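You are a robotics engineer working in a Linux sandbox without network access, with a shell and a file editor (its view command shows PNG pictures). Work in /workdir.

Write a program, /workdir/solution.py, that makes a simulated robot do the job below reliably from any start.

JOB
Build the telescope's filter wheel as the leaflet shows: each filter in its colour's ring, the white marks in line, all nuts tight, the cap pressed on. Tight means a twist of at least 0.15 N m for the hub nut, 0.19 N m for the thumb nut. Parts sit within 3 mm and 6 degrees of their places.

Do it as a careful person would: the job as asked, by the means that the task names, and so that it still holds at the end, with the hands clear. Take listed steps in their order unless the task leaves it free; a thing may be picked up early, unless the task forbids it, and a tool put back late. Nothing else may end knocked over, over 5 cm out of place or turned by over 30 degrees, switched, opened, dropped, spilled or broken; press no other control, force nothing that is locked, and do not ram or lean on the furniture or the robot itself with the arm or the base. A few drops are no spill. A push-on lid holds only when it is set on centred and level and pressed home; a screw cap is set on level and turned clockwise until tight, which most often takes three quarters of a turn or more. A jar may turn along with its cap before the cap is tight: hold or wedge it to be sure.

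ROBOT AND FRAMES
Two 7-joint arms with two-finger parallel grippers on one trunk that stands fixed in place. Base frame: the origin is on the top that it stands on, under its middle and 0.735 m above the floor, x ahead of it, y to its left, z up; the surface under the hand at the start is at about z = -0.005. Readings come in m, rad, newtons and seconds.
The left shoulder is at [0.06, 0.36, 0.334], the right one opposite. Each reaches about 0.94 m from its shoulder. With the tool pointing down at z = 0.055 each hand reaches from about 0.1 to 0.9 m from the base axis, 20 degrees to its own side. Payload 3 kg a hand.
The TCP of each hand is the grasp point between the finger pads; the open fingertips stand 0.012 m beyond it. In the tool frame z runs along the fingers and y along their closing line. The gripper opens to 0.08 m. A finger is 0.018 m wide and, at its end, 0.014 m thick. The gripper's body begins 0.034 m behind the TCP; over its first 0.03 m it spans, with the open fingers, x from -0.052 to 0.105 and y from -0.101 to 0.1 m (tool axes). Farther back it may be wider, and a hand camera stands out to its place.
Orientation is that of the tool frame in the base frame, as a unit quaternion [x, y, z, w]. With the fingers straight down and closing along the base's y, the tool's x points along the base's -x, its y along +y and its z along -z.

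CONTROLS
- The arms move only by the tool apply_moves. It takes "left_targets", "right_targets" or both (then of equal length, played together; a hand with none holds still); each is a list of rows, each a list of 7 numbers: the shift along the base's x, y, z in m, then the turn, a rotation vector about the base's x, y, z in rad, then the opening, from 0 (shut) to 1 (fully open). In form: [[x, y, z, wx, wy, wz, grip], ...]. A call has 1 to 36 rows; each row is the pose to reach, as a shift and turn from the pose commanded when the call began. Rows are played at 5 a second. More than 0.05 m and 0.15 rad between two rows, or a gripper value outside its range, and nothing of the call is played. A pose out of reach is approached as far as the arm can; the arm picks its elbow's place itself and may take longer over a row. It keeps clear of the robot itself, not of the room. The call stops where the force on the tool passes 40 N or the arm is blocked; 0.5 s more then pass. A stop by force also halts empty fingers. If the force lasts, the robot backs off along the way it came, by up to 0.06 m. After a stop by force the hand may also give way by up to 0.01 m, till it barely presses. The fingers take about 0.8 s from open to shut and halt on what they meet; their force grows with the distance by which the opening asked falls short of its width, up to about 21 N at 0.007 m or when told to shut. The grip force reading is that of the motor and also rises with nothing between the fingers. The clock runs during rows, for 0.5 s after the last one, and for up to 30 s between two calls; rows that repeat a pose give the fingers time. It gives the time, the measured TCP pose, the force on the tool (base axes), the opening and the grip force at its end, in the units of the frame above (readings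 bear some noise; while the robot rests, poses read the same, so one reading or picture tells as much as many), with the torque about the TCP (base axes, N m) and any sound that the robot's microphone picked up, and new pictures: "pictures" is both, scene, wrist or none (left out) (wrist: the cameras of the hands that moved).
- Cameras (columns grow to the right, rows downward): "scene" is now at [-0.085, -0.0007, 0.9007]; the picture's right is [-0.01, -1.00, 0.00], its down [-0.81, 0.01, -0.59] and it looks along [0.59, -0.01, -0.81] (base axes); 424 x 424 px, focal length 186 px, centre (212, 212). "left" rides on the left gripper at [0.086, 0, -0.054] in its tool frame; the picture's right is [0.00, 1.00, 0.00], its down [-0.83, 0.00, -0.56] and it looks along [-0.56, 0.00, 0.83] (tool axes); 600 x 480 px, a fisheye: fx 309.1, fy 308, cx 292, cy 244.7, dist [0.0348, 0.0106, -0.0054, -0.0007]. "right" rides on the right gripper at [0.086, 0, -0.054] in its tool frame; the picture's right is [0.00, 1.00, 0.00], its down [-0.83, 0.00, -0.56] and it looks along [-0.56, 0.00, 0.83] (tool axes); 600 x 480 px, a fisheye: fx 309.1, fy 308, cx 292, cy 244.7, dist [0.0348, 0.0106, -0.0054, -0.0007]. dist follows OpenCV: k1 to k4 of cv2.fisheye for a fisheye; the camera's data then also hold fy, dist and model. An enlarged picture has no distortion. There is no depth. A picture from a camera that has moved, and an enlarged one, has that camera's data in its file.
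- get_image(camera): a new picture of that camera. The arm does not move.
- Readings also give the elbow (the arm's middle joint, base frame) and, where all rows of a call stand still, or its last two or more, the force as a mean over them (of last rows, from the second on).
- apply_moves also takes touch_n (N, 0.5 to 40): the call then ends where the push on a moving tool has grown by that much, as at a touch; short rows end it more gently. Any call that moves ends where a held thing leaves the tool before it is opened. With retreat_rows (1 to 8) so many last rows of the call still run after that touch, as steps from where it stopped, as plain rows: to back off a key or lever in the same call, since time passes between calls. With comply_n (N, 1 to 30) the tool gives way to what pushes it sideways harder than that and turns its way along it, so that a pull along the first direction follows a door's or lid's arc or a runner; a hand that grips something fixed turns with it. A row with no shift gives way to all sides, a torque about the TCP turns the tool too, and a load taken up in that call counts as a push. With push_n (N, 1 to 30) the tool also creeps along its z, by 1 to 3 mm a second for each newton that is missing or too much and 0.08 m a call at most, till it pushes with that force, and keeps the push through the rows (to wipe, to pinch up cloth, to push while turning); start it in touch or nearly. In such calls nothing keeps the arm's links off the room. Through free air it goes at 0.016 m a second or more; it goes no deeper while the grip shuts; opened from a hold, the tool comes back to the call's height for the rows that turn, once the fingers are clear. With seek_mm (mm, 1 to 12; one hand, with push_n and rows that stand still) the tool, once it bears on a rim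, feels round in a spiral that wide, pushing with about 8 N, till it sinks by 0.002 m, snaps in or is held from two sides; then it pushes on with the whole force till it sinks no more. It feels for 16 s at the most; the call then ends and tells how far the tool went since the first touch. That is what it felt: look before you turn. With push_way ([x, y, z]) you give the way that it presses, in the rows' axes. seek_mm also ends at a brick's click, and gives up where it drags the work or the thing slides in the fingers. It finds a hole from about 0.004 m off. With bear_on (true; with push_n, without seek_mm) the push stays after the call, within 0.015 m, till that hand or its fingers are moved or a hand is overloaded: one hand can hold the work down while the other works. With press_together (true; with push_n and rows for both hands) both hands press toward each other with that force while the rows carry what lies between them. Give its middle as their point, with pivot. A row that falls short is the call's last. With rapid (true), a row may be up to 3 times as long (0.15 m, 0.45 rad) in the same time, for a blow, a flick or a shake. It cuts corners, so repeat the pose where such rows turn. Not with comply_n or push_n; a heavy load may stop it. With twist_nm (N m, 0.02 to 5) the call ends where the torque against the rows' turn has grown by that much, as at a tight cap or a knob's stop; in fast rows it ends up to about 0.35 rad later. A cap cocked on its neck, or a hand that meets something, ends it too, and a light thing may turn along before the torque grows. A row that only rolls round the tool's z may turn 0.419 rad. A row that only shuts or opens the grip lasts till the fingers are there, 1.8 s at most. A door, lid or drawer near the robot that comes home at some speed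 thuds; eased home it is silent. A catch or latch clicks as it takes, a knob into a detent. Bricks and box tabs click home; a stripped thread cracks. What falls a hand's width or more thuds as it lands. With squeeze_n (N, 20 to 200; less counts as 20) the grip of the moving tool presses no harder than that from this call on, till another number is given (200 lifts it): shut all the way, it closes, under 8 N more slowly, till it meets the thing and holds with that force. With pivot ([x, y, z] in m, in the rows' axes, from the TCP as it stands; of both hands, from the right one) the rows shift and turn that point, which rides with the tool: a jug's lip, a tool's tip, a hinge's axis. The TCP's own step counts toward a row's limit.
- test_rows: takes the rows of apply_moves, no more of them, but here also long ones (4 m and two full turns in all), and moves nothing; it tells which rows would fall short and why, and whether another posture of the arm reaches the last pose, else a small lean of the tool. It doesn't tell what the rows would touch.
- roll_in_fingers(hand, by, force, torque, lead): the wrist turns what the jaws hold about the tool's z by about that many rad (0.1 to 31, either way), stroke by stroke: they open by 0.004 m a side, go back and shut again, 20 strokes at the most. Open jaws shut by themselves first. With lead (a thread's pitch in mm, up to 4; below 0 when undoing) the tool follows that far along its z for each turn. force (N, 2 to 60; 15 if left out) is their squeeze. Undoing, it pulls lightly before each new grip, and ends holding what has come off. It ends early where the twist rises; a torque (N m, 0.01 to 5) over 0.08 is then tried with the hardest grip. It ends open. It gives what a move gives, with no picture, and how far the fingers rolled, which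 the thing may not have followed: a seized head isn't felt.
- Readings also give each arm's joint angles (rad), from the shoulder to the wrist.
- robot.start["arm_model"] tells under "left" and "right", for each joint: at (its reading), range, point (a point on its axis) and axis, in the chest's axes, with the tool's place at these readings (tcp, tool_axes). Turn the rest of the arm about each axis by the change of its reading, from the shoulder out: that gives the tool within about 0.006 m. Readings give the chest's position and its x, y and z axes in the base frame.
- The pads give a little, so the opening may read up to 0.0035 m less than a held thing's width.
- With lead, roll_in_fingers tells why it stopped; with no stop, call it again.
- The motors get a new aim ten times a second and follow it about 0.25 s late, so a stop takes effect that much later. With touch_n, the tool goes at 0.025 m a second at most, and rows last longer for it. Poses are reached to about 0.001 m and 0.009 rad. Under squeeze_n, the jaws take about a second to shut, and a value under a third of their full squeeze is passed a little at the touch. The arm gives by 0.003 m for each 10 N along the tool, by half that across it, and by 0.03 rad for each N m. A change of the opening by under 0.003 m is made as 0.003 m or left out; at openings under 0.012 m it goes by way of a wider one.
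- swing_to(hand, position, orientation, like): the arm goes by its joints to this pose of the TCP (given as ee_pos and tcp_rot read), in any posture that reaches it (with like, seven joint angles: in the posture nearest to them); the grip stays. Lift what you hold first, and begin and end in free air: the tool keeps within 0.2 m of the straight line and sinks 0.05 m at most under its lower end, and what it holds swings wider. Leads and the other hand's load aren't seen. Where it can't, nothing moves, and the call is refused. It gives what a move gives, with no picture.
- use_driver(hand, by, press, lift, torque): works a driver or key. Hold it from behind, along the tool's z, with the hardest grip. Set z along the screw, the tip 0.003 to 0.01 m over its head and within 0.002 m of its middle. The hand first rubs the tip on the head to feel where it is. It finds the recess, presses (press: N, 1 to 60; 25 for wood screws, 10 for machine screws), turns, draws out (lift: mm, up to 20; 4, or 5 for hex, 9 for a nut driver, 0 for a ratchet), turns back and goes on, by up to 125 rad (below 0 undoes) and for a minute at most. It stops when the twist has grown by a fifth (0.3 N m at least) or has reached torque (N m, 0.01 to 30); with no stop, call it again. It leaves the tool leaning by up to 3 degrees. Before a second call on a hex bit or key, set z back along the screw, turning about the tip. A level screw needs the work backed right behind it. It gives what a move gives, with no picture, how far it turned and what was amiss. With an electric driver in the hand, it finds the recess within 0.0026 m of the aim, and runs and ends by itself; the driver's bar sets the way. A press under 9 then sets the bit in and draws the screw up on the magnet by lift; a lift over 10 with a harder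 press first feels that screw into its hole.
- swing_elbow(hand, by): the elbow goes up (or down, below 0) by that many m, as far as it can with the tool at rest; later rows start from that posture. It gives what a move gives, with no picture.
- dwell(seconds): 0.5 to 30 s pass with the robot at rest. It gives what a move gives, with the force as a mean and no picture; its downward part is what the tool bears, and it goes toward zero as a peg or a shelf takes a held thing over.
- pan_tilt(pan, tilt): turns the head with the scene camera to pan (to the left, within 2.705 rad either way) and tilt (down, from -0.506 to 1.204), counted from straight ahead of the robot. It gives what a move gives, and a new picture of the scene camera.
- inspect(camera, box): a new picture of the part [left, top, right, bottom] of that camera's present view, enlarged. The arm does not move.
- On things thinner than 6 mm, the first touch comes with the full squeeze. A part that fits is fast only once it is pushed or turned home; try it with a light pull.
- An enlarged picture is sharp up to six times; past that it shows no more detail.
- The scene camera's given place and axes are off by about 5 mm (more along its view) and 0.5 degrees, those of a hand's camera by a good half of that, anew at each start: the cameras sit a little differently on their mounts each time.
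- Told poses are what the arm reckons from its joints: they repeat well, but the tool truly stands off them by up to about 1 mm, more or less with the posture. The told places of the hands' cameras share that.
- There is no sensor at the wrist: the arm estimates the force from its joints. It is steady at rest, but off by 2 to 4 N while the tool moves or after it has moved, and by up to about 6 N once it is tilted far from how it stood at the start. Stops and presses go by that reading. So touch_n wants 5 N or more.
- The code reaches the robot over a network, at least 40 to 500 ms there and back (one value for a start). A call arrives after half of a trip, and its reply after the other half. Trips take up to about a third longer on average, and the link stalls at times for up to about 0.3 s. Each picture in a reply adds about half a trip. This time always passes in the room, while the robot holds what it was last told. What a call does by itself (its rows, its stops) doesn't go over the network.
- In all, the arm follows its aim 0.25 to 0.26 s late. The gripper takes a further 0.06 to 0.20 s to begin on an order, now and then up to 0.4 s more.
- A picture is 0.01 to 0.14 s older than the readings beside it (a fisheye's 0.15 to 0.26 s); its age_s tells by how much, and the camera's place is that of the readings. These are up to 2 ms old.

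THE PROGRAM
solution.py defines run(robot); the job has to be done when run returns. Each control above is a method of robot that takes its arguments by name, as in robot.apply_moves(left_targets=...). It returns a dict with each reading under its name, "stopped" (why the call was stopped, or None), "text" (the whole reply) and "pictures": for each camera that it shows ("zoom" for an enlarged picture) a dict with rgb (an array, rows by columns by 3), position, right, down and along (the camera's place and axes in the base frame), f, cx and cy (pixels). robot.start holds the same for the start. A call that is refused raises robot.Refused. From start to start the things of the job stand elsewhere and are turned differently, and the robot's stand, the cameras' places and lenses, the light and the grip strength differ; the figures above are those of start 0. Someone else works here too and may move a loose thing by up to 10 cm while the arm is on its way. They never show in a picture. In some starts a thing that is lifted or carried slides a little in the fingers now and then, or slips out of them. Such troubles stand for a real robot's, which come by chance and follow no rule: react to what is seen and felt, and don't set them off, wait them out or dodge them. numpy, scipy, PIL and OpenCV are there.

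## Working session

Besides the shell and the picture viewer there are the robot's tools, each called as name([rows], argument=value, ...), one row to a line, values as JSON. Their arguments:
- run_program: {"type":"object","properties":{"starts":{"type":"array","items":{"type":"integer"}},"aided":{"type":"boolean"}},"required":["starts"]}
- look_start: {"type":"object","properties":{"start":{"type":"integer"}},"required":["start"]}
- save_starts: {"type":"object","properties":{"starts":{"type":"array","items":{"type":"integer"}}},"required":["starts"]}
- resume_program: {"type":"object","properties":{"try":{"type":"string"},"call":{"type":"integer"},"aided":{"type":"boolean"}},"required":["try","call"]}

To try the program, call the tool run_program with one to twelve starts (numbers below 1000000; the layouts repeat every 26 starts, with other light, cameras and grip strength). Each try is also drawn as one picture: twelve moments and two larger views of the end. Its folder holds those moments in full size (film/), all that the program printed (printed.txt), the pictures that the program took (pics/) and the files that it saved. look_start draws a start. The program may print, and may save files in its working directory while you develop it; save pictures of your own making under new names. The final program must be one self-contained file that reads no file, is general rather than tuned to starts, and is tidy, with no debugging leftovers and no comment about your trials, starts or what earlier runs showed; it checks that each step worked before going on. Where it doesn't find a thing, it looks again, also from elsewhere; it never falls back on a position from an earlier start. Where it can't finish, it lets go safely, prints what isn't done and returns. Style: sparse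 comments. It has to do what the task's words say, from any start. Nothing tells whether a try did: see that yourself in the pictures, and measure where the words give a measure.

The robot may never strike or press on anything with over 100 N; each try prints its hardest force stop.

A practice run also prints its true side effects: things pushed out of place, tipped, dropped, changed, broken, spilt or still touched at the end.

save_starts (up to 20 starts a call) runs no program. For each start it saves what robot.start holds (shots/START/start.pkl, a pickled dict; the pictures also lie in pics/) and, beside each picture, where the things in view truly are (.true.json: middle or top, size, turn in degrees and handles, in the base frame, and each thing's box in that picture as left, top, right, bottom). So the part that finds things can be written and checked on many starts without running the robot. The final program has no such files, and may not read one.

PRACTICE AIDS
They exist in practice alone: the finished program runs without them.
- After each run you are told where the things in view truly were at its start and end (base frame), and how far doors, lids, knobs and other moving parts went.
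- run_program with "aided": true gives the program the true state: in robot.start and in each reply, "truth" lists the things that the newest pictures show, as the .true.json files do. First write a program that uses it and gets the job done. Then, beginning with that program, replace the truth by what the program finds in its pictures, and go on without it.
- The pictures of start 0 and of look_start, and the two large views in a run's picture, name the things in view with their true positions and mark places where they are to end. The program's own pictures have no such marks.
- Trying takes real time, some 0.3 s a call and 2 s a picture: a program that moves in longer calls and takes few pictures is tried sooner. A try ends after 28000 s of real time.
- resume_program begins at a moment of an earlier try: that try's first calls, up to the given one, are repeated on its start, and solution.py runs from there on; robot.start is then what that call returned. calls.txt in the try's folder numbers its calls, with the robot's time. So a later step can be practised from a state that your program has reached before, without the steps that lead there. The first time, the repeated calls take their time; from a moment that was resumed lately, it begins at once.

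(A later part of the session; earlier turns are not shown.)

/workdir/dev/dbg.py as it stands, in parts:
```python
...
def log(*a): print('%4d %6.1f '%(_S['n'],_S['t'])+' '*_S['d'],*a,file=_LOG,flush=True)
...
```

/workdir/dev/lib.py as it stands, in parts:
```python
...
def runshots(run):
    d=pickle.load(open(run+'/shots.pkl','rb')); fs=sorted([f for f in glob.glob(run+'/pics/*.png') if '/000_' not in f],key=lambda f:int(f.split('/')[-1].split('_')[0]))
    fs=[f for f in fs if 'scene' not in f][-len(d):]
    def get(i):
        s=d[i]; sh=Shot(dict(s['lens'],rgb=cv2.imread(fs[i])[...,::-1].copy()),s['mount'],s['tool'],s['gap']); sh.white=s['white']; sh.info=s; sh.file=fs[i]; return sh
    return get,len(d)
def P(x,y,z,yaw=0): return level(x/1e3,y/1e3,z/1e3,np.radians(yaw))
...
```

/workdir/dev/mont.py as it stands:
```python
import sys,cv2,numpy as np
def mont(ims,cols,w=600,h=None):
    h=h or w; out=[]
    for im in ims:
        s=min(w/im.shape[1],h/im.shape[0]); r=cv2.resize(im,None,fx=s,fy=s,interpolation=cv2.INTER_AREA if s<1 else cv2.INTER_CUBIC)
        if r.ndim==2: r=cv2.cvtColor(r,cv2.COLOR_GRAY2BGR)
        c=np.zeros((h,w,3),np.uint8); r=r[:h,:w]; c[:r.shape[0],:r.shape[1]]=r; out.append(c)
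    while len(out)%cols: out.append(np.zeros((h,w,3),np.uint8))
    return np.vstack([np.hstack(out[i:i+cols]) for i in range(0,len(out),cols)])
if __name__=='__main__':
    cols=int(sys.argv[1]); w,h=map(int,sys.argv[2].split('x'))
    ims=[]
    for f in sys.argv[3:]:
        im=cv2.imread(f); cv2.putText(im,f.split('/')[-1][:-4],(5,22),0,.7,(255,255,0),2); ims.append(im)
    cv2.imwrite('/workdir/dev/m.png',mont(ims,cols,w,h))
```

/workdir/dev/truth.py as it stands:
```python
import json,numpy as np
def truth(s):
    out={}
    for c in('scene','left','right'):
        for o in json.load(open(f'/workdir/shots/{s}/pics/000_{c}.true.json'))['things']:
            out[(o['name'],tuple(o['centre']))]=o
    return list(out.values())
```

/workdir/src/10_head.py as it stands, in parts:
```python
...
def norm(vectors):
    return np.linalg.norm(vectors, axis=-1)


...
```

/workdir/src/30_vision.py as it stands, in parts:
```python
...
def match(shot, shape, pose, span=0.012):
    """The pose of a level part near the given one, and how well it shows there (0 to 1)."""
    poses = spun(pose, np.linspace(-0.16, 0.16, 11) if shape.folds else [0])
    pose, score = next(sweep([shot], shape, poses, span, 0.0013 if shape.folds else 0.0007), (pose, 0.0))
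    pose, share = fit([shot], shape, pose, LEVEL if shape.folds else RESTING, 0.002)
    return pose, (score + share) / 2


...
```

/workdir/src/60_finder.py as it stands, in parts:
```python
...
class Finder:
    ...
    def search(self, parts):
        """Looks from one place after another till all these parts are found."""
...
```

```bash
cd /workdir && cat src/60_finder.py
```

```text
# ---------------------------------------------------------------- finding the parts

SEEN = 0.52


def middle_of(shape, pose):
    return carry(pose, 0.01 * UP), 1.15 * shape.radius + 0.018


class Finder:
    def __init__(self, bench):
        self.bench, self.leaflet_shots = bench, {}

    def view_pose(self, arm, point, yaw, tilt, distance):
        return hand_pose(point, yaw, tilt) @ frame(distance * np.array([0.45, 0, -0.893]) - arm.lens_in_tool[:3, 3])

    def screened(self, shot, part):
        shot = copy.copy(shot)
        shot.screens = shot.screens + [(other.shape, other.pose) for other in self.bench.standing(but=part)
                                       if part.seated and other.seated and other.pose[2, 3] > part.pose[2, 3] - 0.003
                                       and other is not part.base]
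        return shot

    def survey(self):
        for arm in self.bench.arms:
            arm.opening = 0.0
            arm.rise(0.33 - arm.aim[2, 3])
        for arm in self.bench.arms:
            self.look_at_leaflet(arm)
        if self.bench.leaflet is None:
            raise Setback("the leaflet's stand is not to be found")

    def look_at_leaflet(self, arm):
        """Finds the stand, which is in the arms' way, and takes its paper as the camera's white."""
        for x, y in ((0.57, 0.15), (0.52, 0.02), (0.57, 0.32)):
            self.bench.travel(arm, hand_pose((x, y * arm.outward, 0.34), 0, 0.85))
            shot = arm.shoot()
            pose, share = find_leaflet(shot, arm.table)
            if share > 0.7:
                paper = carry(pose, [on_sheet(across, up) for across in (-0.19, -0.075, 0.055, 0.192)
                                     for up in (0.06, 0.105, 0.145, 0.24)])
                arm.white = np.median(shot.colours(paper[None, shot.sees(paper)])[0], 0)
                self.bench.leaflet, self.leaflet_shots[arm] = pose, shot
                return

    def calibration_views(self, arm, part):
        point = part.pose[:3, 3]
        views = [self.view_pose(arm, point, arm.bearing(point) - arm.outward * yaw, tilt, 0.19) for yaw, tilt in
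                 ((-1.5, 0), (-1.5, 0.6), (0, 0.6), (0, -0.2), (1.5, 0), (1.5, 0.6), (3, 0.6), (3, -0.1))]
        return [view for view, cost in zip(views, self.bench.strain_now(arm, views)) if np.isfinite(cost)]

    def calibrate(self, arm):
        """Measures how the camera sits on the hand, and the table's height, on a part seen from all sides."""
        part = max((part for part in self.bench.parts if part.shape.folds),
                   key=lambda part: len(self.calibration_views(arm, part)) - arm.stretch(part.pose[:3, 3]))
        shots, places = [], []
        for view in self.calibration_views(arm, part):
            self.bench.travel(arm, view)
            shots.append(arm.shoot(*middle_of(part.shape, part.pose)))
            pose, quality = match(shots[-1], part.shape, part.pose, 0.025)
            if quality < 0.45:
                self.lose(part)
            places.append(pose[:3, 3])
        slopes = np.vstack([np.hstack([np.eye(3), -shot.pose[:3, :3]]) for shot in shots])
        rough = np.linalg.lstsq(slopes, np.concatenate(places), rcond=None)[0]
        for shot in shots:
            shot.mount = arm.mount @ frame(rough[3:])
        pose, share = fit(shots, part.shape, level(*rough[:3], yaw_of(pose)), LEVEL, 0.003, calibrate=True)
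        if share < 0.65 or len(shots) < 4:
            self.lose(part)
        arm.mount, arm.table, part.pose = shots[0].mount, pose[2, 3], pose
        if arm in self.leaflet_shots:
            self.leaflet_shots[arm].mount = arm.mount
            self.bench.leaflet = fit([self.leaflet_shots[arm]], LEAFLET, self.bench.leaflet, LEVEL, 0.015)[0]

    def lose(self, part):
        self.bench.forget(part)
        raise Setback(f"the {part.name} is not where it was")

    def viewpoints(self, parts):
        for part in parts:
            if not part.known and part.pose[:3, 3].any():
                arm = min(self.bench.arms, key=lambda arm: arm.stretch(part.pose[:3, 3]))
                point = np.r_[part.pose[:2, 3], arm.table]
                for tilt in (0.45, 0.1):
                    yield arm, self.view_pose(arm, point, arm.bearing(point), tilt, 0.33)
        for stations in ([(0.57, 0.15, 0.33, 0.6), (0.7, 0.17, 0.27, 0.2)],
                         [(0.68, 0.38, 0.28, 0.25), (0.45, 0.38, 0.33, 0.55)],
                         [(0.55, 0.0, 0.33, 0.7), (0.72, 0.02, 0.25, 0.0), (0.78, 0.25, 0.22, 0.0)]):
            for arm in sorted(self.bench.arms, key=lambda arm: abs(arm.aim[1, 3])):
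                for x, y, z, tilt in stations:
                    yield arm, hand_pose((x, y * arm.outward, z), 0, tilt)

    def search(self, parts):
        """Looks from one place after another till all these parts are found."""
        for part in parts:
            if part.fell:
                places = [part.pose[:3, 3]] + [part.pose[:3, 3] + 0.19 * heading(yaw) for yaw in YAWS[::4]]
                any(self.examine(part, place) for place in places)
        for arm, view in self.viewpoints(parts):
            if not all(part.known for part in parts) and np.isfinite(self.bench.strain_now(arm, [view])[0]):
                arm.opening = 0.0
                self.bench.travel(arm, view)
                shot = arm.shoot()
                self.review(arm, shot)
                self.discover_large(arm, shot)
                self.discover_small(arm, shot, [part for part in parts if not part.shape.folds and not part.seated])
        for part in parts:
            if part.fell and part.known:
                self.examine(part, part.pose[:3, 3])

    def views_round(self, arm, point):
        """Up to three views of a point, as far apart as the arm has room for."""
        views = np.array([self.view_pose(arm, point, yaw, tilt, 0.25) for yaw in YAWS[::2] for tilt in (0, 0.45, 0.85)])
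        eyes = (views @ arm.lens_in_tool)[:, :3, 3]
        usable = self.bench.off_leaflet(np.linspace(point, eyes, 20)).min(0) > 0.002
        apart = np.where(usable & np.isfinite(self.bench.strain_now(arm, views)), 1 + norm((eyes - point)[:, :2]), 0)
        chosen = []
        while len(chosen) < 3 and apart.max() > 0.04:
            chosen.append(views[apart.argmax()])
            apart = np.minimum(apart, norm(eyes - eyes[apart.argmax()]))
        return sorted(chosen, key=arm.wrist_yaw)

    def examine(self, part, place):
        """Looks round a place for a fallen part; tells whether it is there."""
        bench, shape = self.bench, part.shape
        arm = min(bench.arms, key=lambda arm: arm.stretch(place))
        middle, shots = np.r_[place[:2], arm.table], []
        for view in self.views_round(arm, middle):
            arm.opening = 0.0
            bench.travel(arm, view)
            shots.append(arm.shoot(middle, 0.11 + shape.radius))
            shots[-1].screens = bench.things(but=part)
        for pose, quality in match_fallen(shots, shape, middle, 0.12) if len(shots) > 1 else []:
            agreement = np.mean([paint_share(shot, shape, pose) if shape.folds
                                 else colour_of(shot, shape, pose) == part.colour for shot in shots])
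            if quality > SEEN and agreement > 0.6:
                bench.note(part, pose)
                part.fell = False
                return True
        return False

    def candidates(self, shot, shape, height, step, turns=(0.0,)):
        """Likely places of a shape in a wide picture that no known thing accounts for."""
        along = shot.pose[:3, 2]
        centre = shot.eye + along * (height - shot.eye[2]) / along[2]
        for pose, score in itertools.islice(sweep([shot], shape, spun(frame(centre), turns), 0.3, step), 40):
            ray = np.linspace(pose[:3, 3], shot.eye, 60)
            if (score > 0.3 and shot.sees(carry(pose, shape.edges[:, :3])).mean() > 0.7
                    and self.bench.off_leaflet(ray).min() > 0.002
                    and self.bench.off_parts(ray[0], self.bench.things()) > shape.radius / 2):
                yield pose, score

    def discover_large(self, arm, shot):
        for part in self.bench.parts:
            shape = part.shape
            if shape.folds and not part.known and (part is self.bench.top or not part.seated):
                turns = np.arange(0, TURN / shape.folds, 0.087)
                height = arm.table + part.seated * part.seat[2, 3]
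                for rough, _ in itertools.islice(self.candidates(shot, shape, height, 0.003, turns), 2):
                    close = arm.shoot(*middle_of(shape, rough))
                    ways = [match(close, shape, way) for way in spun(rough, np.arange(shape.folds) * TURN / shape.folds)]
                    pose, quality = max(ways, key=lambda way: way[1] + paint_share(close, shape, way[0]))
                    if quality > SEEN and paint_share(close, shape, pose) > 0.6:
                        self.bench.note(part, pose)
                        break

    def discover_small(self, arm, shot, parts):
        shapes = {THUMB_NUT if part.is_nut else part.shape for part in parts if not part.known}
        places = [place for shape in shapes for place in self.candidates(shot, shape, arm.table, 0.0015)]
        tried = []
        for rough, _ in sorted(places, key=lambda place: -place[1]):
            missing = [part for part in parts if not part.known]
            if missing and all(norm(rough[:3, 3] - place) > 0.02 for place in tried):
                tried.append(rough[:3, 3])
                close = arm.shoot(*middle_of(CAP, rough))
                pose, quality, shape = max(((*match(close, shape, rough), shape) for shape in (FILTER, CAP, THUMB_NUT)),
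                                           key=lambda guess: guess[1])
                colour = colour_of(close, shape, pose)
                for part in missing:
                    if quality > SEEN and part.colour == colour and shape is (THUMB_NUT if part.is_nut else part.shape):
                        self.bench.note(part, pose)
                        break

    def review(self, arm, shot):
        """Forgets the loose parts that should show in a wide picture and are gone."""
        for part in self.bench.standing():
            ray = np.linspace(carry(part.pose, 0.008 * UP), shot.eye, 100)
            if (not part.seated and part.stands_on(arm.table) and unit(ray[-1] - ray[0])[2] > 0.55
                    and shot.sees(carry(part.pose, part.shape.edges[:, :3])).mean() > 0.9
                    and min(self.bench.off_leaflet(ray).min(),
                            self.bench.off_parts(ray, self.bench.things(but=part)).min()) > 0.015
                    and match(shot, part.shape, part.pose)[1] < SEEN
                    and match(arm.shoot(*middle_of(part.shape, part.pose)), part.shape, part.pose)[1] < 0.48):
                self.bench.forget(part)

    def measure(self, arm, part):
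        """Looks closely at a part from where the hand is and notes its pose."""
        shot = arm.shoot(*middle_of(part.shape, part.pose))
        if part.seated:
            pose, quality = match(self.screened(shot, part), part.shape, part.pose)
        elif part.stands_on(arm.table):
            pose, quality = match(shot, part.shape, level(*part.pose[:2, 3], arm.table, yaw_of(part.pose)))
        else:
            shot.screens = self.bench.things(but=part)
            pose, quality = fit([shot], part.shape, part.pose, NEARBY, 0.003)
            part.fell = quality < SEEN
        if quality < SEEN:
            self.lose(part)
        self.bench.note(part, pose)
        return shot
```

```bash
cd /workdir && cat src/70_job.py
```

```text
# ---------------------------------------------------------------- the job

TIGHT_NM, THREAD_RAD, NUT_OPENING = 0.32, 6 * TURN, 0.033
UPRIGHT_REACH, SEAT_PLAY = 0.775, 0.0018


class Job:
    def __init__(self, robot):
        self.robot = robot
        self.bench = Bench(robot)
        self.finder = Finder(self.bench)

    # -- taking and leaving

    def approach(self, arm, part, grip):
        """Goes over a part and makes sure that it and its neighbours are still there."""
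        before = part.pose
        self.bench.travel(arm, shifted(before @ grip, part.hover * UP))
        arm.open_to(part.shape.width + GRIP_PLAY)
        shot = self.finder.measure(arm, part)
        known = len(self.bench.standing())
        self.finder.review(arm, shot if part.shape.folds else arm.shoot())
        if norm(part.pose[:2, 3] - before[:2, 3]) > 0.005 or len(self.bench.standing()) < known:
            raise Setback("something has been moved")

    def take(self, arm, part, grip):
        self.approach(arm, part, grip)
        tool = part.pose @ grip
        way_in = unit(UP - tool[2, 1] * tool[:3, 1])
        arm.move(shifted(tool, 0.03 * way_in), 0.015)
        if arm.move(tool, 0.005, touch_n=9) and arm.tool[2, 3] > tool[2, 3] + 0.003:
            raise Setback("the fingers met something")
        arm.open_to(0)
        arm.held, arm.hold, arm.heard = part, inverse(arm.tool) @ part.pose, ""
        arm.hold[1, 3] = 0
        arm.rise(0.012, 0.006)
        self.check_hold(arm)

    def return_to(self, part):
        """Grips a part that is already in its seat; gives the arm."""
        plan = self.bench.plan_carry(part, part.pose, part.pose, UPRIGHT if part.is_nut else FETCHING)
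        if not plan:
            raise Setback(f"the {part.name} is out of reach")
        arm, grip = plan
        self.bench.travel(arm, shifted(part.pose @ grip, 0.07 * UP))
        arm.open_to(part.shape.width + GRIP_PLAY)
        self.finder.measure(arm, self.bench.top)
        arm.move(shifted(part.pose @ grip, part.proud * UP), 0.005, touch_n=9)
        arm.open_to(0)
        return arm

    def check_grip(self, arm):
        part = arm.held
        if arm.gap < part.shape.width / 2:
            part.pose, part.fell, arm.held = arm.tool @ arm.hold, True, None
            self.bench.forget(part)
            raise Setback(f"the {part.name} is not in the fingers")

    def check_hold(self, arm):
        """Measures how the held part sits in the fingers; tells whether it has slid."""
        self.check_grip(arm)
        shape = arm.held.shape
        shot = arm.shoot(*middle_of(shape, arm.tool @ arm.hold))
        shot.screens = []
        expected = arm.tool @ arm.hold
        pose, share = fit([shot], shape, expected, LOOSE if shape.folds else NEARBY, 0.002)
        if share < 0.8:
            x, y, z = arm.tool[:3, :3].T
            slides = [(k * shift, k * turn) for k in (-2, -1, 1, 2)
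                      for shift, turn in ((0.003 * x, 0 * x), (0.003 * z, 0 * x), (0 * x, 0.1 * y), (0 * x, 0.07 * UP))]
            pose, share = max([(pose, share + 0.05)] + [fit([shot], shape, nudged(expected, *slide), LOOSE, 0.005)
                                                        for slide in slides], key=lambda result: result[1])
        if share < 0.55:
            raise Setback(f"the {arm.held.name} sits badly in the fingers")
        arm.hold = inverse(arm.tool) @ pose
        return norm(pose[:3, 3] - expected[:3, 3]) > 0.001 or norm(turn_between(expected, pose)) > 0.03

    def best_placing(self, arm, goal):
        """The goal, turned if the held part is round so that the arm brings it there most easily."""
        goals = spun(goal, [0] if arm.held.shape.folds else YAWS)
        tools = goals @ inverse(arm.hold)
        costs = 0.3 * np.abs([arm.wrist_yaw(tool) - arm.wrist_yaw(arm.aim) for tool in tools])
        for lift in (0.002, arm.table + CARRY_HEIGHT - goal[2, 3]):
            costs += self.bench.strain(arm, shifted(tools, lift * UP), arm.gap + RELEASE_PLAY, self.bench.things())
        return goals[costs.argmin()] if np.isfinite(costs).any() else None

    def let_go(self, arm, rise=0.06):
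        if arm.opening == 0:
            arm.open_to(arm.gap + RELEASE_PLAY + 0.001)
        arm.held = None
        arm.move(shifted(arm.tool, rise * UP), 0.012)

    def set_down(self, arm, spots):
        """Sets the held part on the table; one held sideways is set on its edge, to fall onto its foot."""
        part, tilt = arm.held, np.pi - lean_of(arm.hold)
        if tilt > 1.1:
            arm.hold = inverse(hand_pose(0.017 * UP, 0, 0.8) if tilt < 2.2 else hand_pose(0.014 * UP, 0))
        spot = next((pose for pose in (self.best_placing(arm, spot) for spot in spots) if pose is not None), None)
        if spot is None:
            raise Setback(f"there is no room to set the {part.name} down")
        self.bench.travel(arm, shifted(spot, CARRY_HEIGHT * UP) @ inverse(arm.hold))
        arm.move(shifted(spot, 0.012 * UP) @ inverse(arm.hold), 0.005, touch_n=9)
        if tilt < 1.1:
            with contextlib.suppress(Setback):
                self.check_hold(arm)
        if arm.held is None:
            raise Setback(f"the {part.name} has slipped out")
        arm.feel_down(spot @ inverse(arm.hold))
        part.pose, part.fell = spot, tilt > 1.1
        self.let_go(arm)

    def hand_over(self, giver):
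        """Passes an overturned part to the other hand, which takes it from the right side; gives that arm."""
        bench, part = self.bench, giver.held
        taker = next(arm for arm in bench.arms if arm is not giver)
        closing = inverse(giver.hold)[:3, 1]
        grips = [grip_on(part.shape, np.arctan2(closing[1], closing[0]) + side, 0) for side in (0, np.pi)]
        meetings = [(pose @ inverse(giver.hold), pose @ grip) for x in (0.56, 0.64, 0.72) for grip in grips
                    for pose in spun(frame((x, 0, 0.17), (giver.outward * TURN / 4, 0, 0)), YAWS)]
        offers, takes = np.swapaxes([pair for pair in meetings if min(tool[2, 0] for tool in pair) > 0.5], 0, 1)
        costs = bench.strain_now(giver, offers) + bench.strain_now(taker, takes)
        if np.isinf(costs).all():
            raise Setback(f"there is no room to turn the {part.name} over")
        offer, take = offers[costs.argmin()], takes[costs.argmin()]
        bench.travel(giver, offer)
        self.check_grip(giver)
        taker.opening = part.shape.width + GRIP_PLAY
        bench.go(taker, take @ frame(-0.12 * UP))
        taker.move(take @ frame(-0.03 * UP), 0.015)
        taker.move(take, 0.004, touch_n=9)
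        taker.open_to(0)
        if taker.gap > part.shape.width / 2:
            giver.open_to(part.shape.width + GRIP_PLAY)
            giver.held, taker.held, taker.hold = None, part, inverse(take) @ offer @ giver.hold
        for arm in (giver, taker):
            arm.move(arm.aim @ frame(-0.13 * UP), 0.012)
        return giver if giver.held else taker

    def stand_up(self, part):
        """Puts a part that lies on its side or its head back on its foot."""
        overturned = lean_of(part.pose) > 2.2
        plan = self.bench.plan_carry(part, part.pose, part.pose, OVERTURNED if overturned else SIDEWAYS)
        if not plan:
            raise Setback(f"the {part.name} can't be gripped as it lies")
        self.take(plan[0], part, plan[1])
        arm = self.hand_over(plan[0]) if overturned else plan[0]
        self.set_down(arm, self.bench.free_spots(part, arm.tool, arm.table))
        self.finder.search([part])

    def bring_within_reach(self, part, kinds):
        """The arm and grip that take the part to its seat; it is first moved on the table if need be."""
        bench = self.bench
        for _ in range(3):
            goal = shifted(part.goal, part.proud * UP)
            plan = bench.plan_carry(part, part.pose, goal, kinds)
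            if plan:
                return plan
            fitters = [arm for arm in bench.arms if bench.plan_carry(part, goal, goal, kinds, [arm])] or bench.arms
            fetch = bench.plan_carry(part, part.pose, part.pose, FETCHING)
            if not fetch:
                break
            arm, grip = fetch
            spots = [spot for spot in bench.free_spots(part, part.pose, arm.table)
                     if 0.4 < arm.stretch(spot[:3, 3]) < 0.78 and bench.off_leaflet(spot[:3, 3]) > 0.09
                     and min(other.stretch(spot[:3, 3]) for other in fitters) < 0.76]
            self.take(arm, part, grip)
            self.set_down(arm, (spot for spot in spots if bench.plan_carry(part, spot, goal, kinds)))
        raise Setback(f"the {part.name} is out of reach")

    def pick_out_hub_nut(self, part):
        """The nuts differ only in height, which is felt with the fingertips."""
        while not part.felt:
            others = [nut for nut in self.bench.standing(but=part) if nut.is_nut and not nut.felt]
            nearest = min([part, *others], key=lambda nut: min(arm.stretch(nut.pose[:3, 3]) for arm in self.bench.arms))
            part.pose, nearest.pose = nearest.pose, part.pose
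            arm, grip = self.bring_within_reach(part, UPRIGHT)
            self.approach(arm, part, grip)
            on_table = shifted(part.pose @ grip, -part.shape.tips * UP)
            touches = []
            for opening, height in ((part.shape.width + GRIP_PLAY, 0.0), (0.0, 0.011)):
                arm.open_to(opening)
                arm.move(shifted(on_table, 0.02 * UP), 0.015)
                arm.move(shifted(on_table, (height - 0.004) * UP), 0.0015, touch_n=8)
                touches.append(arm.tool[2, 3])
                arm.move(shifted(on_table, 0.022 * UP), 0.01)
            height = touches[1] - touches[0]
            if not 0.0095 < height < 0.0145:
                raise Setback("the nut's height could not be felt")
            if height < 0.012:
                part.felt = True
            elif others:
                part.pose, others[0].pose, others[0].felt = others[0].pose, part.pose, True
            else:
                for nut in self.bench.parts:
                    nut.felt = False
                raise Setback("no nut is as low as the hub nut")

    # -- fitting

    def look_at_stack(self, arm, hover):
        """Measures what is built up, from near a pose where the held part hides little of it."""
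        top = self.bench.top
        views = [hover]
        if arm.held.shape.folds:
            views += [shifted(hover, aside * heading(yaw) + 0.03 * UP) for aside in (0.1, 0.15) for yaw in YAWS[::2]]
        showing = [self.finder.screened(arm.camera(view), top).sees(carry(top.pose, top.shape.edges[:, :3])).mean()
                   for view in views]
        self.bench.travel(arm, views[np.argmax(showing * np.isfinite(self.bench.strain_now(arm, views)))])
        self.check_grip(arm)
        self.finder.measure(arm, top)

    def insert(self, arm, part):
        goal = self.best_placing(arm, shifted(part.goal, part.proud * UP))
        if goal is None:
            raise Setback(f"the {part.name} can't be fitted as it is held")
        rest = inverse(part.goal) @ goal

        def tool_at(height):
            return shifted(part.goal @ rest, height * UP) @ inverse(arm.hold)

        high, low = arm.table + CARRY_HEIGHT - goal[2, 3], part.entry - part.proud + 0.005
        self.look_at_stack(arm, tool_at(high))
        self.check_hold(arm)
        arm.play(arm.glide(arm.tool, tool_at(high), 0.02) + arm.glide(tool_at(high), tool_at(low), 0.012))
        for attempt in range(3):
            if attempt:
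                arm.move(tool_at(low), 0.004)
            if self.check_hold(arm):
                arm.move(tool_at(low), 0.003)
                self.check_hold(arm)
            if part.is_nut and (norm(arm.hold[:2, 3]) > 0.002 or lean_of(arm.hold) < np.pi - 0.05):
                raise Setback(f"the {part.name} has slid in the fingers")
            arm.home_in(tool_at(low - 0.003))
            if arm.feel_down(tool_at(0)) < SEAT_PLAY:
                break
        for options in ({"seek_mm": 3}, {}):
            self.check_grip(arm)
            if arm.tool[2, 3] > tool_at(SEAT_PLAY)[2, 3]:
                arm.press(11, **options)
        if arm.tool[2, 3] > tool_at(SEAT_PLAY)[2, 3]:
            raise Setback(f"the {part.name} does not go into its seat")
        part.pose, part.seated, part.turned, arm.held = part.goal, True, 0.0, None

    def draw_near(self, arm):
        """Slides the housing by the part just fitted, if a stud stands too far out to be worked on."""
        bench = self.bench
        loose = [(part.shape, part.pose) for part in bench.standing() if not part.seated]
        studs = carry(bench.housing.pose, [(*stud, 0) for stud in STUDS])
        outline = carry(bench.housing.pose, HOUSING.edges[:, :3] * (1, 1, 0))

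        def cost(shift):
            stretch = np.min([other.stretch(studs + shift) for other in bench.arms], 0).max()
            room = min(bench.off_parts(outline + shift, loose).min(), bench.off_leaflet(outline + shift).min() - 0.05)
            return 5 * max(stretch - UPRIGHT_REACH, 0) + norm(shift) * (1 if room > 0.015 else 100)

        shift = min((length * heading(yaw) for length in (0, 0.01, 0.02, 0.03, 0.04) for yaw in YAWS), key=cost)
        if shift.any():
            arm.move(shifted(arm.tool, shift), 0.004)
            bench.note(bench.housing, shifted(bench.housing.pose, shift))

    def stroke_round(self, arm, part, axis):
        """The longest run of yaws, clockwise, through which the hand can turn round a nut."""
        yaws = arm.middle_yaw(axis) + 0.14 * np.arange(18, -19, -1)
        yaws = yaws[np.isfinite(self.bench.strain(arm, [hand_pose(axis, yaw) for yaw in yaws],
                                                  NUT_OPENING, self.bench.things(but=part)))]
        stroke = max(np.split(yaws, np.flatnonzero(np.diff(yaws) < -0.2) + 1), key=len)
        if len(stroke) < 4:
            raise Setback(f"there is no room to turn the {part.name}")
        return stroke

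    def screw_down(self, arm, part):
        """Turns a nut on stroke by stroke, bearing down so that the housing can't turn along."""
        start = np.r_[arm.tool[:2, 3], (part.goal @ grip_on(part.shape, 0, 0))[2, 3] + part.proud]
        stroke = self.stroke_round(arm, part, start - part.proud * UP)
        arm.open_to(NUT_OPENING)
        if not stroke[-1] - 0.14 < arm.wrist_yaw(arm.tool) < stroke[0] + 0.14:
            self.bench.travel(arm, hand_pose(start, np.median(stroke)))
        stroke = stroke[max(0, len(stroke) - 20) // 2:][:20]
        firm = 0.0
        while firm < 4:
            if part.turned > THREAD_RAD + 4 * TURN:
                part.turned = THREAD_RAD
                raise Setback(f"the {part.name} does not get tight")
            place = start - part.proud * min(part.turned / THREAD_RAD, 1) * UP
            arm.move(hand_pose(place, stroke[0]))
            arm.open_to(0)
            before = arm.wrist_yaw(arm.tool)
            stopped = arm.play([hand_pose(place, yaw) for yaw in stroke[1:]], push_n=10, twist_nm=TIGHT_NM)
            part.turned += before - arm.wrist_yaw(arm.tool)
            # Short of the thread's end, a stop is most often only noise in the torque reading.
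            firm += stopped * (1 if part.turned > THREAD_RAD else 0.35)
            arm.open_to(NUT_OPENING)

    def press_home(self, arm):
        for force in (28, 30):
            arm.press(force, rows=14)
            if "snap" in arm.heard:
                return

    def sits(self, arm, part):
        shot = arm.shoot(*middle_of(part.shape, part.goal))
        pose, quality = match(self.finder.screened(shot, part), part.shape, part.goal)
        error = inverse(part.goal) @ pose
        if (quality < SEEN or norm(error[:3, 3]) > 0.002 or abs(yaw_of(error)) > 0.08
                or abs(self.bench.housing.pose[2, 3] - arm.table) > 0.004):
            return False
        part.pose = pose
        return True

    def view_stack(self, arm):
        """Goes over what is built up, to see it from another side than the hand last did."""
        views = [hand_pose(carry(self.bench.top.pose, 0.11 * UP), arm.wrist_yaw(arm.aim) + yaw) for yaw in YAWS[4:-6]]
        self.bench.travel(arm, views[self.bench.strain_now(arm, views).argmin()])

    def check_seats(self, arm, parts):
        """Looks, if need be from several sides, whether parts sit where they belong."""
        for look in range(3):
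            if look:
                self.view_stack(arm)
            self.finder.measure(arm, parts[0] if parts[0].shape is COVER else parts[0].base)
            parts = [part for part in parts if not self.sits(arm, part)]
            if not parts:
                return
        parts[0].seated, parts[0].done, parts[0].fell = False, False, True
        self.bench.forget(parts[0])
        raise Setback(f"the {parts[0].name} is not in its seat")

    def fit_part(self, part):
        if part.seated:
            arm = self.return_to(part)
        else:
            if lean_of(part.pose) > 0.9:
                self.stand_up(part)
            if lean_of(part.pose) > 0.9 or not part.known:
                raise Setback(f"the {part.name} does not stand yet")
            if part.shape is HUB_NUT:
                self.pick_out_hub_nut(part)
            arm, grip = self.bring_within_reach(part, UPRIGHT if part.is_nut else FITTING)
            if part.shape is COVER:
                self.view_stack(arm)
                self.check_seats(arm, self.bench.joined(part.base)[1:])
            self.take(arm, part, grip)
            self.insert(arm, part)
        if part.shape.folds:
            self.draw_near(arm)
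        elif part.is_nut:
            self.screw_down(arm, part)
        elif part.shape is CAP:
            self.press_home(arm)
        self.let_go(arm, 0.1 if part.shape.folds else 0.07)
        self.check_seats(arm, [part])
        part.done = True

    # -- the whole

    def clear_hands(self):
        for arm in self.bench.arms:
            if arm.held:
                with contextlib.suppress(Setback):
                    self.check_grip(arm)
            if arm.held:
                self.set_down(arm, self.bench.free_spots(arm.held, arm.tool @ arm.hold, arm.table))
            elif arm.aim[2, 3] < arm.table + CARRY_HEIGHT:
                self.let_go(arm)

    def persist(self, step, needed, wanted=()):
        """Tries a step till it works; parts that are only wanted are looked for just once."""
        for _ in range(8):
            try:
                self.clear_hands()
                sought = needed + [part for part in wanted if not part.missed and part not in needed]
                self.finder.search(sought)
                for part in sought:
                    part.missed += not part.known
                for part in needed:
                    if part.missed:
                        raise (DeadEnd if part.missed > 1 else Setback)(f"the {part.name} is not to be found")
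                return step()
            except Setback as setback:
                print(f"Trying again: {setback}.")
        raise DeadEnd("a step failed too often")

    def build(self):
        bench = self.bench
        self.persist(self.finder.survey, [])
        for arm in bench.arms:
            self.persist(lambda: self.finder.calibrate(arm), [bench.housing, bench.wheel, bench.cover])
        for part in bench.parts[1:]:
            self.persist(lambda: self.fit_part(part), [part.base, part], bench.parts)

    def finish(self):
        with contextlib.suppress(Setback):
            self.clear_hands()
        for arm in self.bench.arms:
            with contextlib.suppress(Setback):
                self.bench.park(arm)


def run(robot):
    job = Job(robot)
    try:
        job.build()
    except (DeadEnd, robot.Refused) as reason:
        print(f"Giving up: {reason}.")
    job.finish()
    left_over = [part.name for part in job.bench.parts if not part.done]
    print(f"Not done: {', '.join(left_over)}." if left_over else "The filter wheel is built.")
```

```bash
cd /workdir && cat dev/dbg.py dev/lib.py dev/build.py dev/ed.py dev/v.py; ls dev runs
```

```text
import sys,time,pickle,traceback
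np.set_printoptions(suppress=True,linewidth=250,precision=2)
_LOG=open('log.txt','w'); _S={'n':0,'t':0,'pic':0,'d':0,'truth':[]}; _SHOTS=[]
def show(p): return '[%.1f %.1f %.1f y%.1f l%.1f]'%(*(p[:3,3]*1e3),np.degrees(yaw_of(p)),np.degrees(lean_of(p)))
def _f(x):
    if isinstance(x,np.ndarray) and x.shape==(4,4): return show(x)
    if isinstance(x,np.ndarray) and x.ndim==1 and len(x)>3: return '%d values %.2f..%.2f'%(len(x),x[0],x[-1])
    if isinstance(x,Part): return x.name
    if isinstance(x,Arm): return x.side
    if isinstance(x,Shot): return 'pic%d'%x.number
    if isinstance(x,Shape): return ([k for k,v in globals().items() if v is x]+['shape'])[0]
    if isinstance(x,(float,np.floating)): return '%.4g'%x
    if isinstance(x,(tuple,list)): return '('+' '.join(map(_f,x))+')' if len(x)<5 else '(..)'
    return str(x)[:30]
def log(*a): print('%4d %6.1f '%(_S['n'],_S['t'])+' '*_S['d'],*a,file=_LOG,flush=True)
class Spy:
    def __init__(s,r): s.r=r; s.start=r.start; s.Refused=r.Refused
    def __getattr__(s,k):
        f=getattr(s.r,k)
        def g(**kw):
            o=f(**kw); _S['n']+=1; _S['t']=o.get('time_s') or _S['t']
            if o.get('truth'): _S['truth']=o['truth']
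            h=kw.get('hand') or ('left' if 'left_targets' in kw else 'right')
            x=[l[:90] for l in o['text'].split('\n') if not l.startswith(('left_','right_','chest','head','time_s','left joints','right joints','stopped','picture'))]
            if k not in('dwell','inspect','get_image','test_rows'):
                log('#',h[0],k.replace('apply_moves',''),*['%s=%s'%(a,b) for a,b in kw.items() if 'targets' not in a and a not in('hand','push_way')],np.array(o[h+'_ee_pos'])*1e3,'q7 %.2f'%o[h+'_joint angles'][6],'F',*o[h+'_contact_force'],'Mz',o[h+'_moment'][2],'gap %.1f'%(o[h+'_finger_gap']*1e3),('STOP '+o['stopped'].split(':')[-1][:50]) if o['stopped'] else '',*x)
            elif any('heard' in l for l in x): log('#',k,*x)
            return o
        return g
def _wrap(owner,name,enter=True):
    f=owner[name] if isinstance(owner,dict) else getattr(owner,name,None)
    if f is None: return
    def g(*a,**k):
        args=' '.join(_f(x) for x in (a if isinstance(owner,dict) else a[1:]))
        if enter: log('>',name,args)
        _S['d']+=1
        try: r=f(*a,**k)
        finally: _S['d']-=1
        if r is not None and not(name=='fit' and sys._getframe(1).f_code.co_name in('match','<listcomp>','<genexpr>')): log('<',name,'' if enter else args,'=',_f(r))
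        return r
    if isinstance(owner,dict): owner[name]=g
    else: setattr(owner,name,g)
for _n in('match','fit','colour_of','find_leaflet'): _wrap(globals(),_n,False)
for _c,_skip in((Job,('check_grip','best_placing','persist','build','clear_hands','let_go','approach')),(Finder,('view_pose','screened','viewpoints','candidates','calibration_views'))):
    for _n in list(vars(_c)):
        if not _n.startswith('_') and _n not in _skip and callable(vars(_c)[_n]) and not isinstance(vars(_c)[_n],staticmethod): _wrap(_c,_n)
_wrap(Arm,'feel_down',False)
_shoot=Arm.shoot
def _sh(self,*a,**k):
    s=_shoot(self,*a,**k); s.number=len(_SHOTS)
    _SHOTS.append(dict(side=self.side,lens={k:v for k,v in s.lens.items() if k!='rgb'},tool=s.tool,mount=s.mount,gap=s.gap,white=s.white,truth=_S['truth'],call=_S['n'],hold=self.hold if self.held else None,table=self.table)); return s
Arm.shoot=_sh
def _init(self,*a): Exception.__init__(self,*a); log('!! SETBACK',*a)
Setback.__init__=_init
_run=run
def run(robot):
    t=time.time()
    try: _run(Spy(robot))
    finally: pickle.dump(_SHOTS,open('shots.pkl','wb')); print('real %.0f s, cpu %.0f, %d pictures'%(time.time()-t,time.process_time(),len(_SHOTS)))
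import glob,sys,json,pickle
sys.path.insert(0,'/workdir/dev')
for _f in sorted(glob.glob('/workdir/src/*.py')): exec(compile(open(_f).read(),_f,'exec'))
from mont import mont
from truth import truth
np.set_printoptions(suppress=True,linewidth=170,precision=4)
def loadpic(f):
    p=json.load(open(f[:-4]+'.json')); p['rgb']=cv2.imread(f)[...,::-1].copy()
    for k in('position','right','down','along'): p[k]=np.array(p[k])
    return p
def qpose(p,q): return frame(p,Rotation.from_quat(q).as_rotvec())
def overlay(shot,items,text=''):
    im=np.ascontiguousarray(shot.lens['rgb'][...,::-1]).copy()
    for (shape,pose),col in zip(items,[(0,255,0),(255,0,255),(255,255,0),(0,128,255)]*9):
        for u in shot.project(shot.visible_edges(shape,pose)[:,:3]): cv2.circle(im,(int(u[0]*16),int(u[1]*16)),20,col,-1,cv2.LINE_AA,4)
    cv2.putText(im,text,(4,22),0,.7,(255,255,0),2)
    return im
def show(p): return '[%.2f %.2f %.2f] yaw %.2f lean %.2f'%(*(p[:3,3]*1e3),np.degrees(yaw_of(p)),np.degrees(lean_of(p)))
def startshots(s):
    d=pickle.load(open(f'/workdir/shots/{s}/start.pkl','rb'))
    return {h:Shot(d['pictures'][h],np.eye(4),qpose(d[h+'_ee_pos'],d[h+'_tcp_rot']),.08) for h in('left','right')}
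def tpose(o):
    p=level(*o['centre'][:2],o['foot_top_z'][0],np.radians(o['yaw']))
    return p@level(0,.011,0) if o['name']=='wheel housing' else p

def survey(run):
    d=pickle.load(open(run+'/survey.pkl','rb')); fs=[f for f in sorted(glob.glob(run+'/pics/*.png')) if '/000_' not in f]
    assert len(fs)==len(d['shots'])
    for s,f in zip(d['shots'],fs):
        s['shot']=Shot(dict(s['lens'],rgb=cv2.imread(f)[...,::-1].copy()),np.eye(4),s['tool'],.08); s['file']=f
    T=[]
    for o in d['truth']:
        if not any(o['name']==p['name'] and norm(np.array(o['centre'])-p['centre'])<.02 for p in T): T.append(o)
    return d['shots'],T

def runshots(run):
    d=pickle.load(open(run+'/shots.pkl','rb')); fs=sorted([f for f in glob.glob(run+'/pics/*.png') if '/000_' not in f],key=lambda f:int(f.split('/')[-1].split('_')[0]))
    fs=[f for f in fs if 'scene' not in f][-len(d):]
    def get(i):
        s=d[i]; sh=Shot(dict(s['lens'],rgb=cv2.imread(fs[i])[...,::-1].copy()),s['mount'],s['tool'],s['gap']); sh.white=s['white']; sh.info=s; sh.file=fs[i]; return sh
    return get,len(d)
def P(x,y,z,yaw=0): return level(x/1e3,y/1e3,z/1e3,np.radians(yaw))
def sheet(ims,cols=3,w=500,h=450,name='/workdir/dev/m.png'):
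    out=[]
    for im in ims:
        k=min(w/im.shape[1],h/im.shape[0]); r=cv2.resize(im,None,fx=k,fy=k,interpolation=cv2.INTER_AREA); c=np.zeros((h,w,3),np.uint8); c[:r.shape[0],:r.shape[1]]=r[:h,:w]; out.append(c)
    while len(out)%cols: out.append(out[0]*0)
    cv2.imwrite(name,np.vstack([np.hstack(out[i:i+cols]) for i in range(0,len(out),cols)]))
import sys,glob
src=''.join(open(f).read() for f in sorted(glob.glob('/workdir/src/*.py')))
for f in sys.argv[1:]: src+='\n\n'+open(f).read()
open('/workdir/solution.py','w').write(src.rstrip()+'\n')
compile(src,'solution.py','exec')
def sub(f,a,b,n=1):
    f='/workdir/'+f; s=open(f).read(); assert s.count(a)>=1,(f,a); open(f,'w').write(s.replace(a,b) if n==0 else s.replace(a,b,n))
def between(f,a,b,new):
    f='/workdir/'+f; s=open(f).read(); i=s.index(a); j=s.index(b,i+1); open(f,'w').write(s[:i]+new+s[j:])
H,S,V,A,B,F,J=['src/'+n+'.py' for n in('10_head','20_shapes','30_vision','40_arm','50_bench','60_finder','70_job')]
from lib import *
import sys
get,n=runshots(glob.glob('/workdir/runs/'+sys.argv[1])[0])
ids=[int(a) for a in sys.argv[2:]]
sheet([overlay(get(i),[],str(i)) for i in ids],min(3,len(ids)))
dev:
base0.py
build.py
dbg.py
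ed.py
f1.py
f2.py
f3.py
far.py
geo.py
ho.py
k1.py
l1.py
layouts.png
layouts.py
leaflet.png
lib.py
m.png
m1.png
m2.png
m3.png
mock.py
mont.py
moved.py
src_v1
strokes.py
t1.py
t2.py
t3.py
t4.py
t5.py
t6.py
t7.py
truth.py
v.py
x0.py
x1.py
x2.py

runs:
002_start1
003_start0
004_start0
006_start6
007_start6
008_start6
009_start6
010_start32
011_start52
011_start53
011_start54
011_start57
011_start59
011_start60
011_start63
011_start64
011_start67
011_start70
012_start6
013_start78
013_start79
013_start85
013_start89
013_start90
013_start92
```

```bash
cd /workdir/dev && grep -m5 "< match" ../runs/013_start78/log.txt; cat > reg.py <<'EOF'
from lib import *
import re
for run in sorted(glob.glob('/workdir/runs/'+sys.argv[1])):
    get,n=runshots(run); res={}
    for l in open(run+'/log.txt'):
        m=re.search(r'< match pic(\d+) (\w+) \[(\S+) (\S+) (\S+) y(\S+) l\S+\]( \S+)? = \(\[(\S+) (\S+) (\S+) y(\S+) l\S+\] (\S+)\)',l)
        if not m: continue
        q0=float(m[12])
        if q0<.52: continue
        sh=get(int(m[1])); p,q=match(sh,globals()[m[2]],P(*map(float,m.group(3,4,5,6))),*([float(m[7])] if m[7] else []))
        res.setdefault(m[2],[]).append((q0,q,norm(p[:3,3]*1e3-np.array(list(map(float,m.group(8,9,10)))))))
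    print(run)
    for k,v in res.items():
        v=np.array(v); print('  ',k,len(v),'old',np.median(v[:,0]).round(2),'new',np.median(v[:,1]).round(2),'min diff',(v[:,1]-v[:,0]).min().round(2),'pos diff med/max',np.median(v[:,2]).round(2),v[:,2].max().round(2))
EOF
OMP_NUM_THREADS=1 python3 reg.py '013_start[79]*'
```

```text
  14   22.3    < match pic3 HOUSING [596.8 4.0 -5.0 y84.7 l0.0] = ([599.1 6.0 -7.8 y87.4 l0.0] 0.7115)
  14   22.3    < match pic3 HOUSING [596.8 4.0 -5.0 y-95.3 l0.0] = ([599.2 6.0 -7.9 y-92.5 l0.0] 0.61)
  15   22.3    < match pic4 WHEEL [500.8 -194.0 -5.0 y29.9 l0.0] = ([500.3 -193.3 -7.2 y29.7 l0.0] 0.8527)
  15   22.3    < match pic4 WHEEL [500.8 -194.0 -5.0 y89.9 l0.0] = ([500.3 -193.3 -7.2 y89.7 l0.0] 0.8999)
  15   22.3    < match pic4 WHEEL [500.8 -194.0 -5.0 y149.9 l0.0] = ([500.3 -193.3 -7.2 y149.7 l0.0] 0.8526)
/workdir/runs/013_start78
   HOUSING 5 old 0.61 new 0.52 min diff -0.13 pos diff med/max 0.08 0.24
   WHEEL 34 old 0.87 new 0.83 min diff -0.37 pos diff med/max 0.06 0.09
   COVER 20 old 0.78 new 0.77 min diff -0.28 pos diff med/max 0.05 0.34
   CAP 4 old 0.76 new 0.76 min diff -0.01 pos diff med/max 0.06 0.08
   FILTER 36 old 0.79 new 0.79 min diff -0.01 pos diff med/max 0.05 0.09
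   THUMB_NUT 13 old 0.79 new 0.78 min diff -0.01 pos diff med/max 0.05 0.09
   HUB_NUT 8 old 0.78 new 0.79 min diff -0.0 pos diff med/max 0.05 0.05
/workdir/runs/013_start79
   WHEEL 35 old 0.86 new 0.84 min diff -0.26 pos diff med/max 0.05 0.11
   HOUSING 4 old 0.63 new 0.53 min diff -0.13 pos diff med/max 0.11 0.2
   COVER 22 old 0.74 new 0.72 min diff -0.32 pos diff med/max 0.05 0.14
   FILTER 49 old 0.78 new 0.78 min diff -0.01 pos diff med/max 0.06 0.11
   THUMB_NUT 15 old 0.75 new 0.74 min diff -0.01 pos diff med/max 0.06 0.1
   CAP 11 old 0.77 new 0.76 min diff -0.01 pos diff med/max 0.04 0.09
   HUB_NUT 14 old 0.77 new 0.77 min diff -0.01 pos diff med/max 0.04 0.07
/workdir/runs/013_start90
   HOUSING 4 old 0.63 new 0.52 min diff -0.17 pos diff med/max 0.13 0.17
   WHEEL 35 old 0.87 new 0.82 min diff -0.25 pos diff med/max 0.05 0.26
   COVER 25 old 0.77 new 0.72 min diff -0.28 pos diff med/max 0.06 0.61
   FILTER 55 old 0.78 new 0.78 min diff -0.02 pos diff med/max 0.05 0.15
   THUMB_NUT 14 old 0.75 new 0.75 min diff -0.01 pos diff med/max 0.04 0.11
   HUB_NUT 10 old 0.77 new 0.77 min diff -0.01 pos diff med/max 0.07 0.08
   CAP 13 old 0.74 new 0.74 min diff -0.02 pos diff med/max 0.04 0.1
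/workdir/runs/013_start92
   HOUSING 4 old 0.65 new 0.57 min diff -0.13 pos diff med/max 0.09 0.41
   WHEEL 25 old 0.86 new 0.85 min diff -0.06 pos diff med/max 0.05 0.12
   COVER 10 old 0.77 new 0.77 min diff -0.0 pos diff med/max 0.06 0.18
   CAP 10 old 0.8 new 0.8 min diff -0.0 pos diff med/max 0.03 0.06
   FILTER 46 old 0.68 new 0.68 min diff -0.01 pos diff med/max 0.05 0.1
   THUMB_NUT 9 old 0.66 new 0.66 min diff -0.01 pos diff med/max 0.05 0.09
   HUB_NUT 8 old 0.81 new 0.81 min diff -0.01 pos diff med/max 0.06 0.09
```

```bash
cd /workdir/dev && cat mock.py far.py truth.py
```

```text
from lib import *
import lib,time
ST=pickle.load(open('/workdir/shots/0/start.pkl','rb'))
class Fake:
    class Refused(Exception): pass
    start=ST
def layout(k,rng):
    T=list(truth(k))
    more=truth(k+26) 
    for r in glob.glob('/workdir/runs/011_start%d'%(k+52)): more=more+survey(r)[1]
    for o in more:
        if not any(o['name']==p['name'] and norm(np.array(o['centre'])-p['centre'])<.05 for p in T): T.append(o)
    return T
def dry(k,verbose=False,T=None):
    rng=np.random.default_rng(k); T=T or layout(k,rng); job=Job(Fake()); b=job.bench; out=[]
    L=[o for o in T if o['name']=='leaflet']
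    b.leaflet=tpose(L[0])@level(0,-.0965,0,-np.pi/2) if L else None
    if not L: out.append('(no leaflet)')
    names={HOUSING:'wheel housing',WHEEL:'filter wheel',COVER:'wheel cover',FILTER:'filter cell',CAP:'dust cap',HUB_NUT:'hub nut',THUMB_NUT:'thumb nut'}
    for p in list(b.parts):
        c=[o for o in T if o['name']==names[p.shape]]
        if c: T.remove(c[0]); p.pose=tpose(c[0]); p.known=True; p.felt=True
        else: b.parts.remove(p); out.append('(no %s)'%p.name)
    def play(self,poses,**o):
        ok,j=self.postures(poses)
        if not ok.all(): out.append('!reach(%s %.3f)'%(sys._getframe(2).f_code.co_name,self.stretch(poses[int(np.argmin(ok))][:3,3])))
        self.aim=self.tool=poses[-1]; return False
    def open_to(self,o): self.opening=o; self.gap=o if o else .03
    Arm.play=play; Arm.open_to=open_to; Arm.raise_elbow=lambda s:None; Arm.shoot=lambda s,*a:None
    Arm.feel_down=lambda s,p:0*s.move(p)
    job.finder.measure=job.finder.review=lambda *a:None
    def ch(arm): arm.gap=arm.held.shape.width
    job.check_hold=job.check_grip=ch; job.sits=lambda *a:True
    def screw(arm,part): out.append('%s:%d'%(part.name[0],len(job.stroke_round(arm,part,arm.tool[:3,3]-.006*UP))))
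    job.screw_down=screw
    take=job.take; sd=job.set_down; dn=job.draw_near
    def t(arm,part,grip):
        tilt=np.pi-lean_of(grip)
        if tilt>.01 or verbose: out.append('[%s %s tilt %.2f @%.3f]'%(arm.side[0],part.name,tilt,arm.stretch(part.pose[:3,3])))
        take(arm,part,grip)
    def s(arm,spots): p=arm.held; sd(arm,spots); out.append('stage(%s %.2f %.2f)'%(p.name,*p.pose[:2,3]))
    def d(arm):
        p=b.housing.pose[:3,3].copy(); dn(arm); q=b.housing.pose[:3,3]-p
        if norm(q)>.001: out.append('draw(%.0f %.0f)'%(*q[:2]*1e3,))
    job.take=t; job.set_down=s; job.draw_near=d
    for a in b.arms: a.table=b.housing.pose[2,3]; a.rise(.33-a.aim[2,3])
    t0=time.time()
    for p in b.parts[1:]:
        try: job.fit_part(p)
        except Setback as e:
            out.append('FAIL(%s)'%e)
            for a in b.arms: a.held=None; a.rise(.06)
            p.pose,p.seated=p.goal,True
    print(k,'%.0fs'%(time.time()-t0),' '.join(out),flush=True)
if __name__=='__main__':
    with multiprocessing.Pool(2) as pool: pool.map(dry,[int(a) for a in sys.argv[1:]] or range(20),1)
from mock import *
for k in (19,15,12,9):
    job=Job(Fake()); b=job.bench
    T=layout(k,None); L=[o for o in T if o['name']=='leaflet']; b.leaflet=tpose(L[0])@level(0,-.0965,0,-np.pi/2); print(k,show(b.leaflet))
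    for o in T:
        p=tpose(o)
        if min(a.stretch(p[:3,3]) for a in b.arms)<.86: continue
        for arm in b.arms:
            if arm.stretch(p[:3,3])>.92: continue
            out=[]
            for tilt in (.3,.45,.6,.75,.85,1.0):
                tools=[p@grip_on(FILTER if 'cell' in o['name'] else HUB_NUT,y,tilt) for y in YAWS]
                ok,j=arm.postures(tools); m,r=arm.bulk(j); c=(b.off_leaflet(m)-r)
                i=np.argmax(np.where(ok,c.min(1),-9))
                out.append('%.2f:%s'%(tilt,'%.0f(b%d q4 %.2f)'%(c[i].min()*1e3,c[i].argmin(),j[i,3]) if ok.any() else '-'))
            print('  ',o['name'],o['centre'][:2],arm.side,'%.3f'%arm.stretch(p[:3,3]),*out)
import json,numpy as np
def truth(s):
    out={}
    for c in('scene','left','right'):
        for o in json.load(open(f'/workdir/shots/{s}/pics/000_{c}.true.json'))['things']:
            out[(o['name'],tuple(o['centre']))]=o
    return list(out.values())
```

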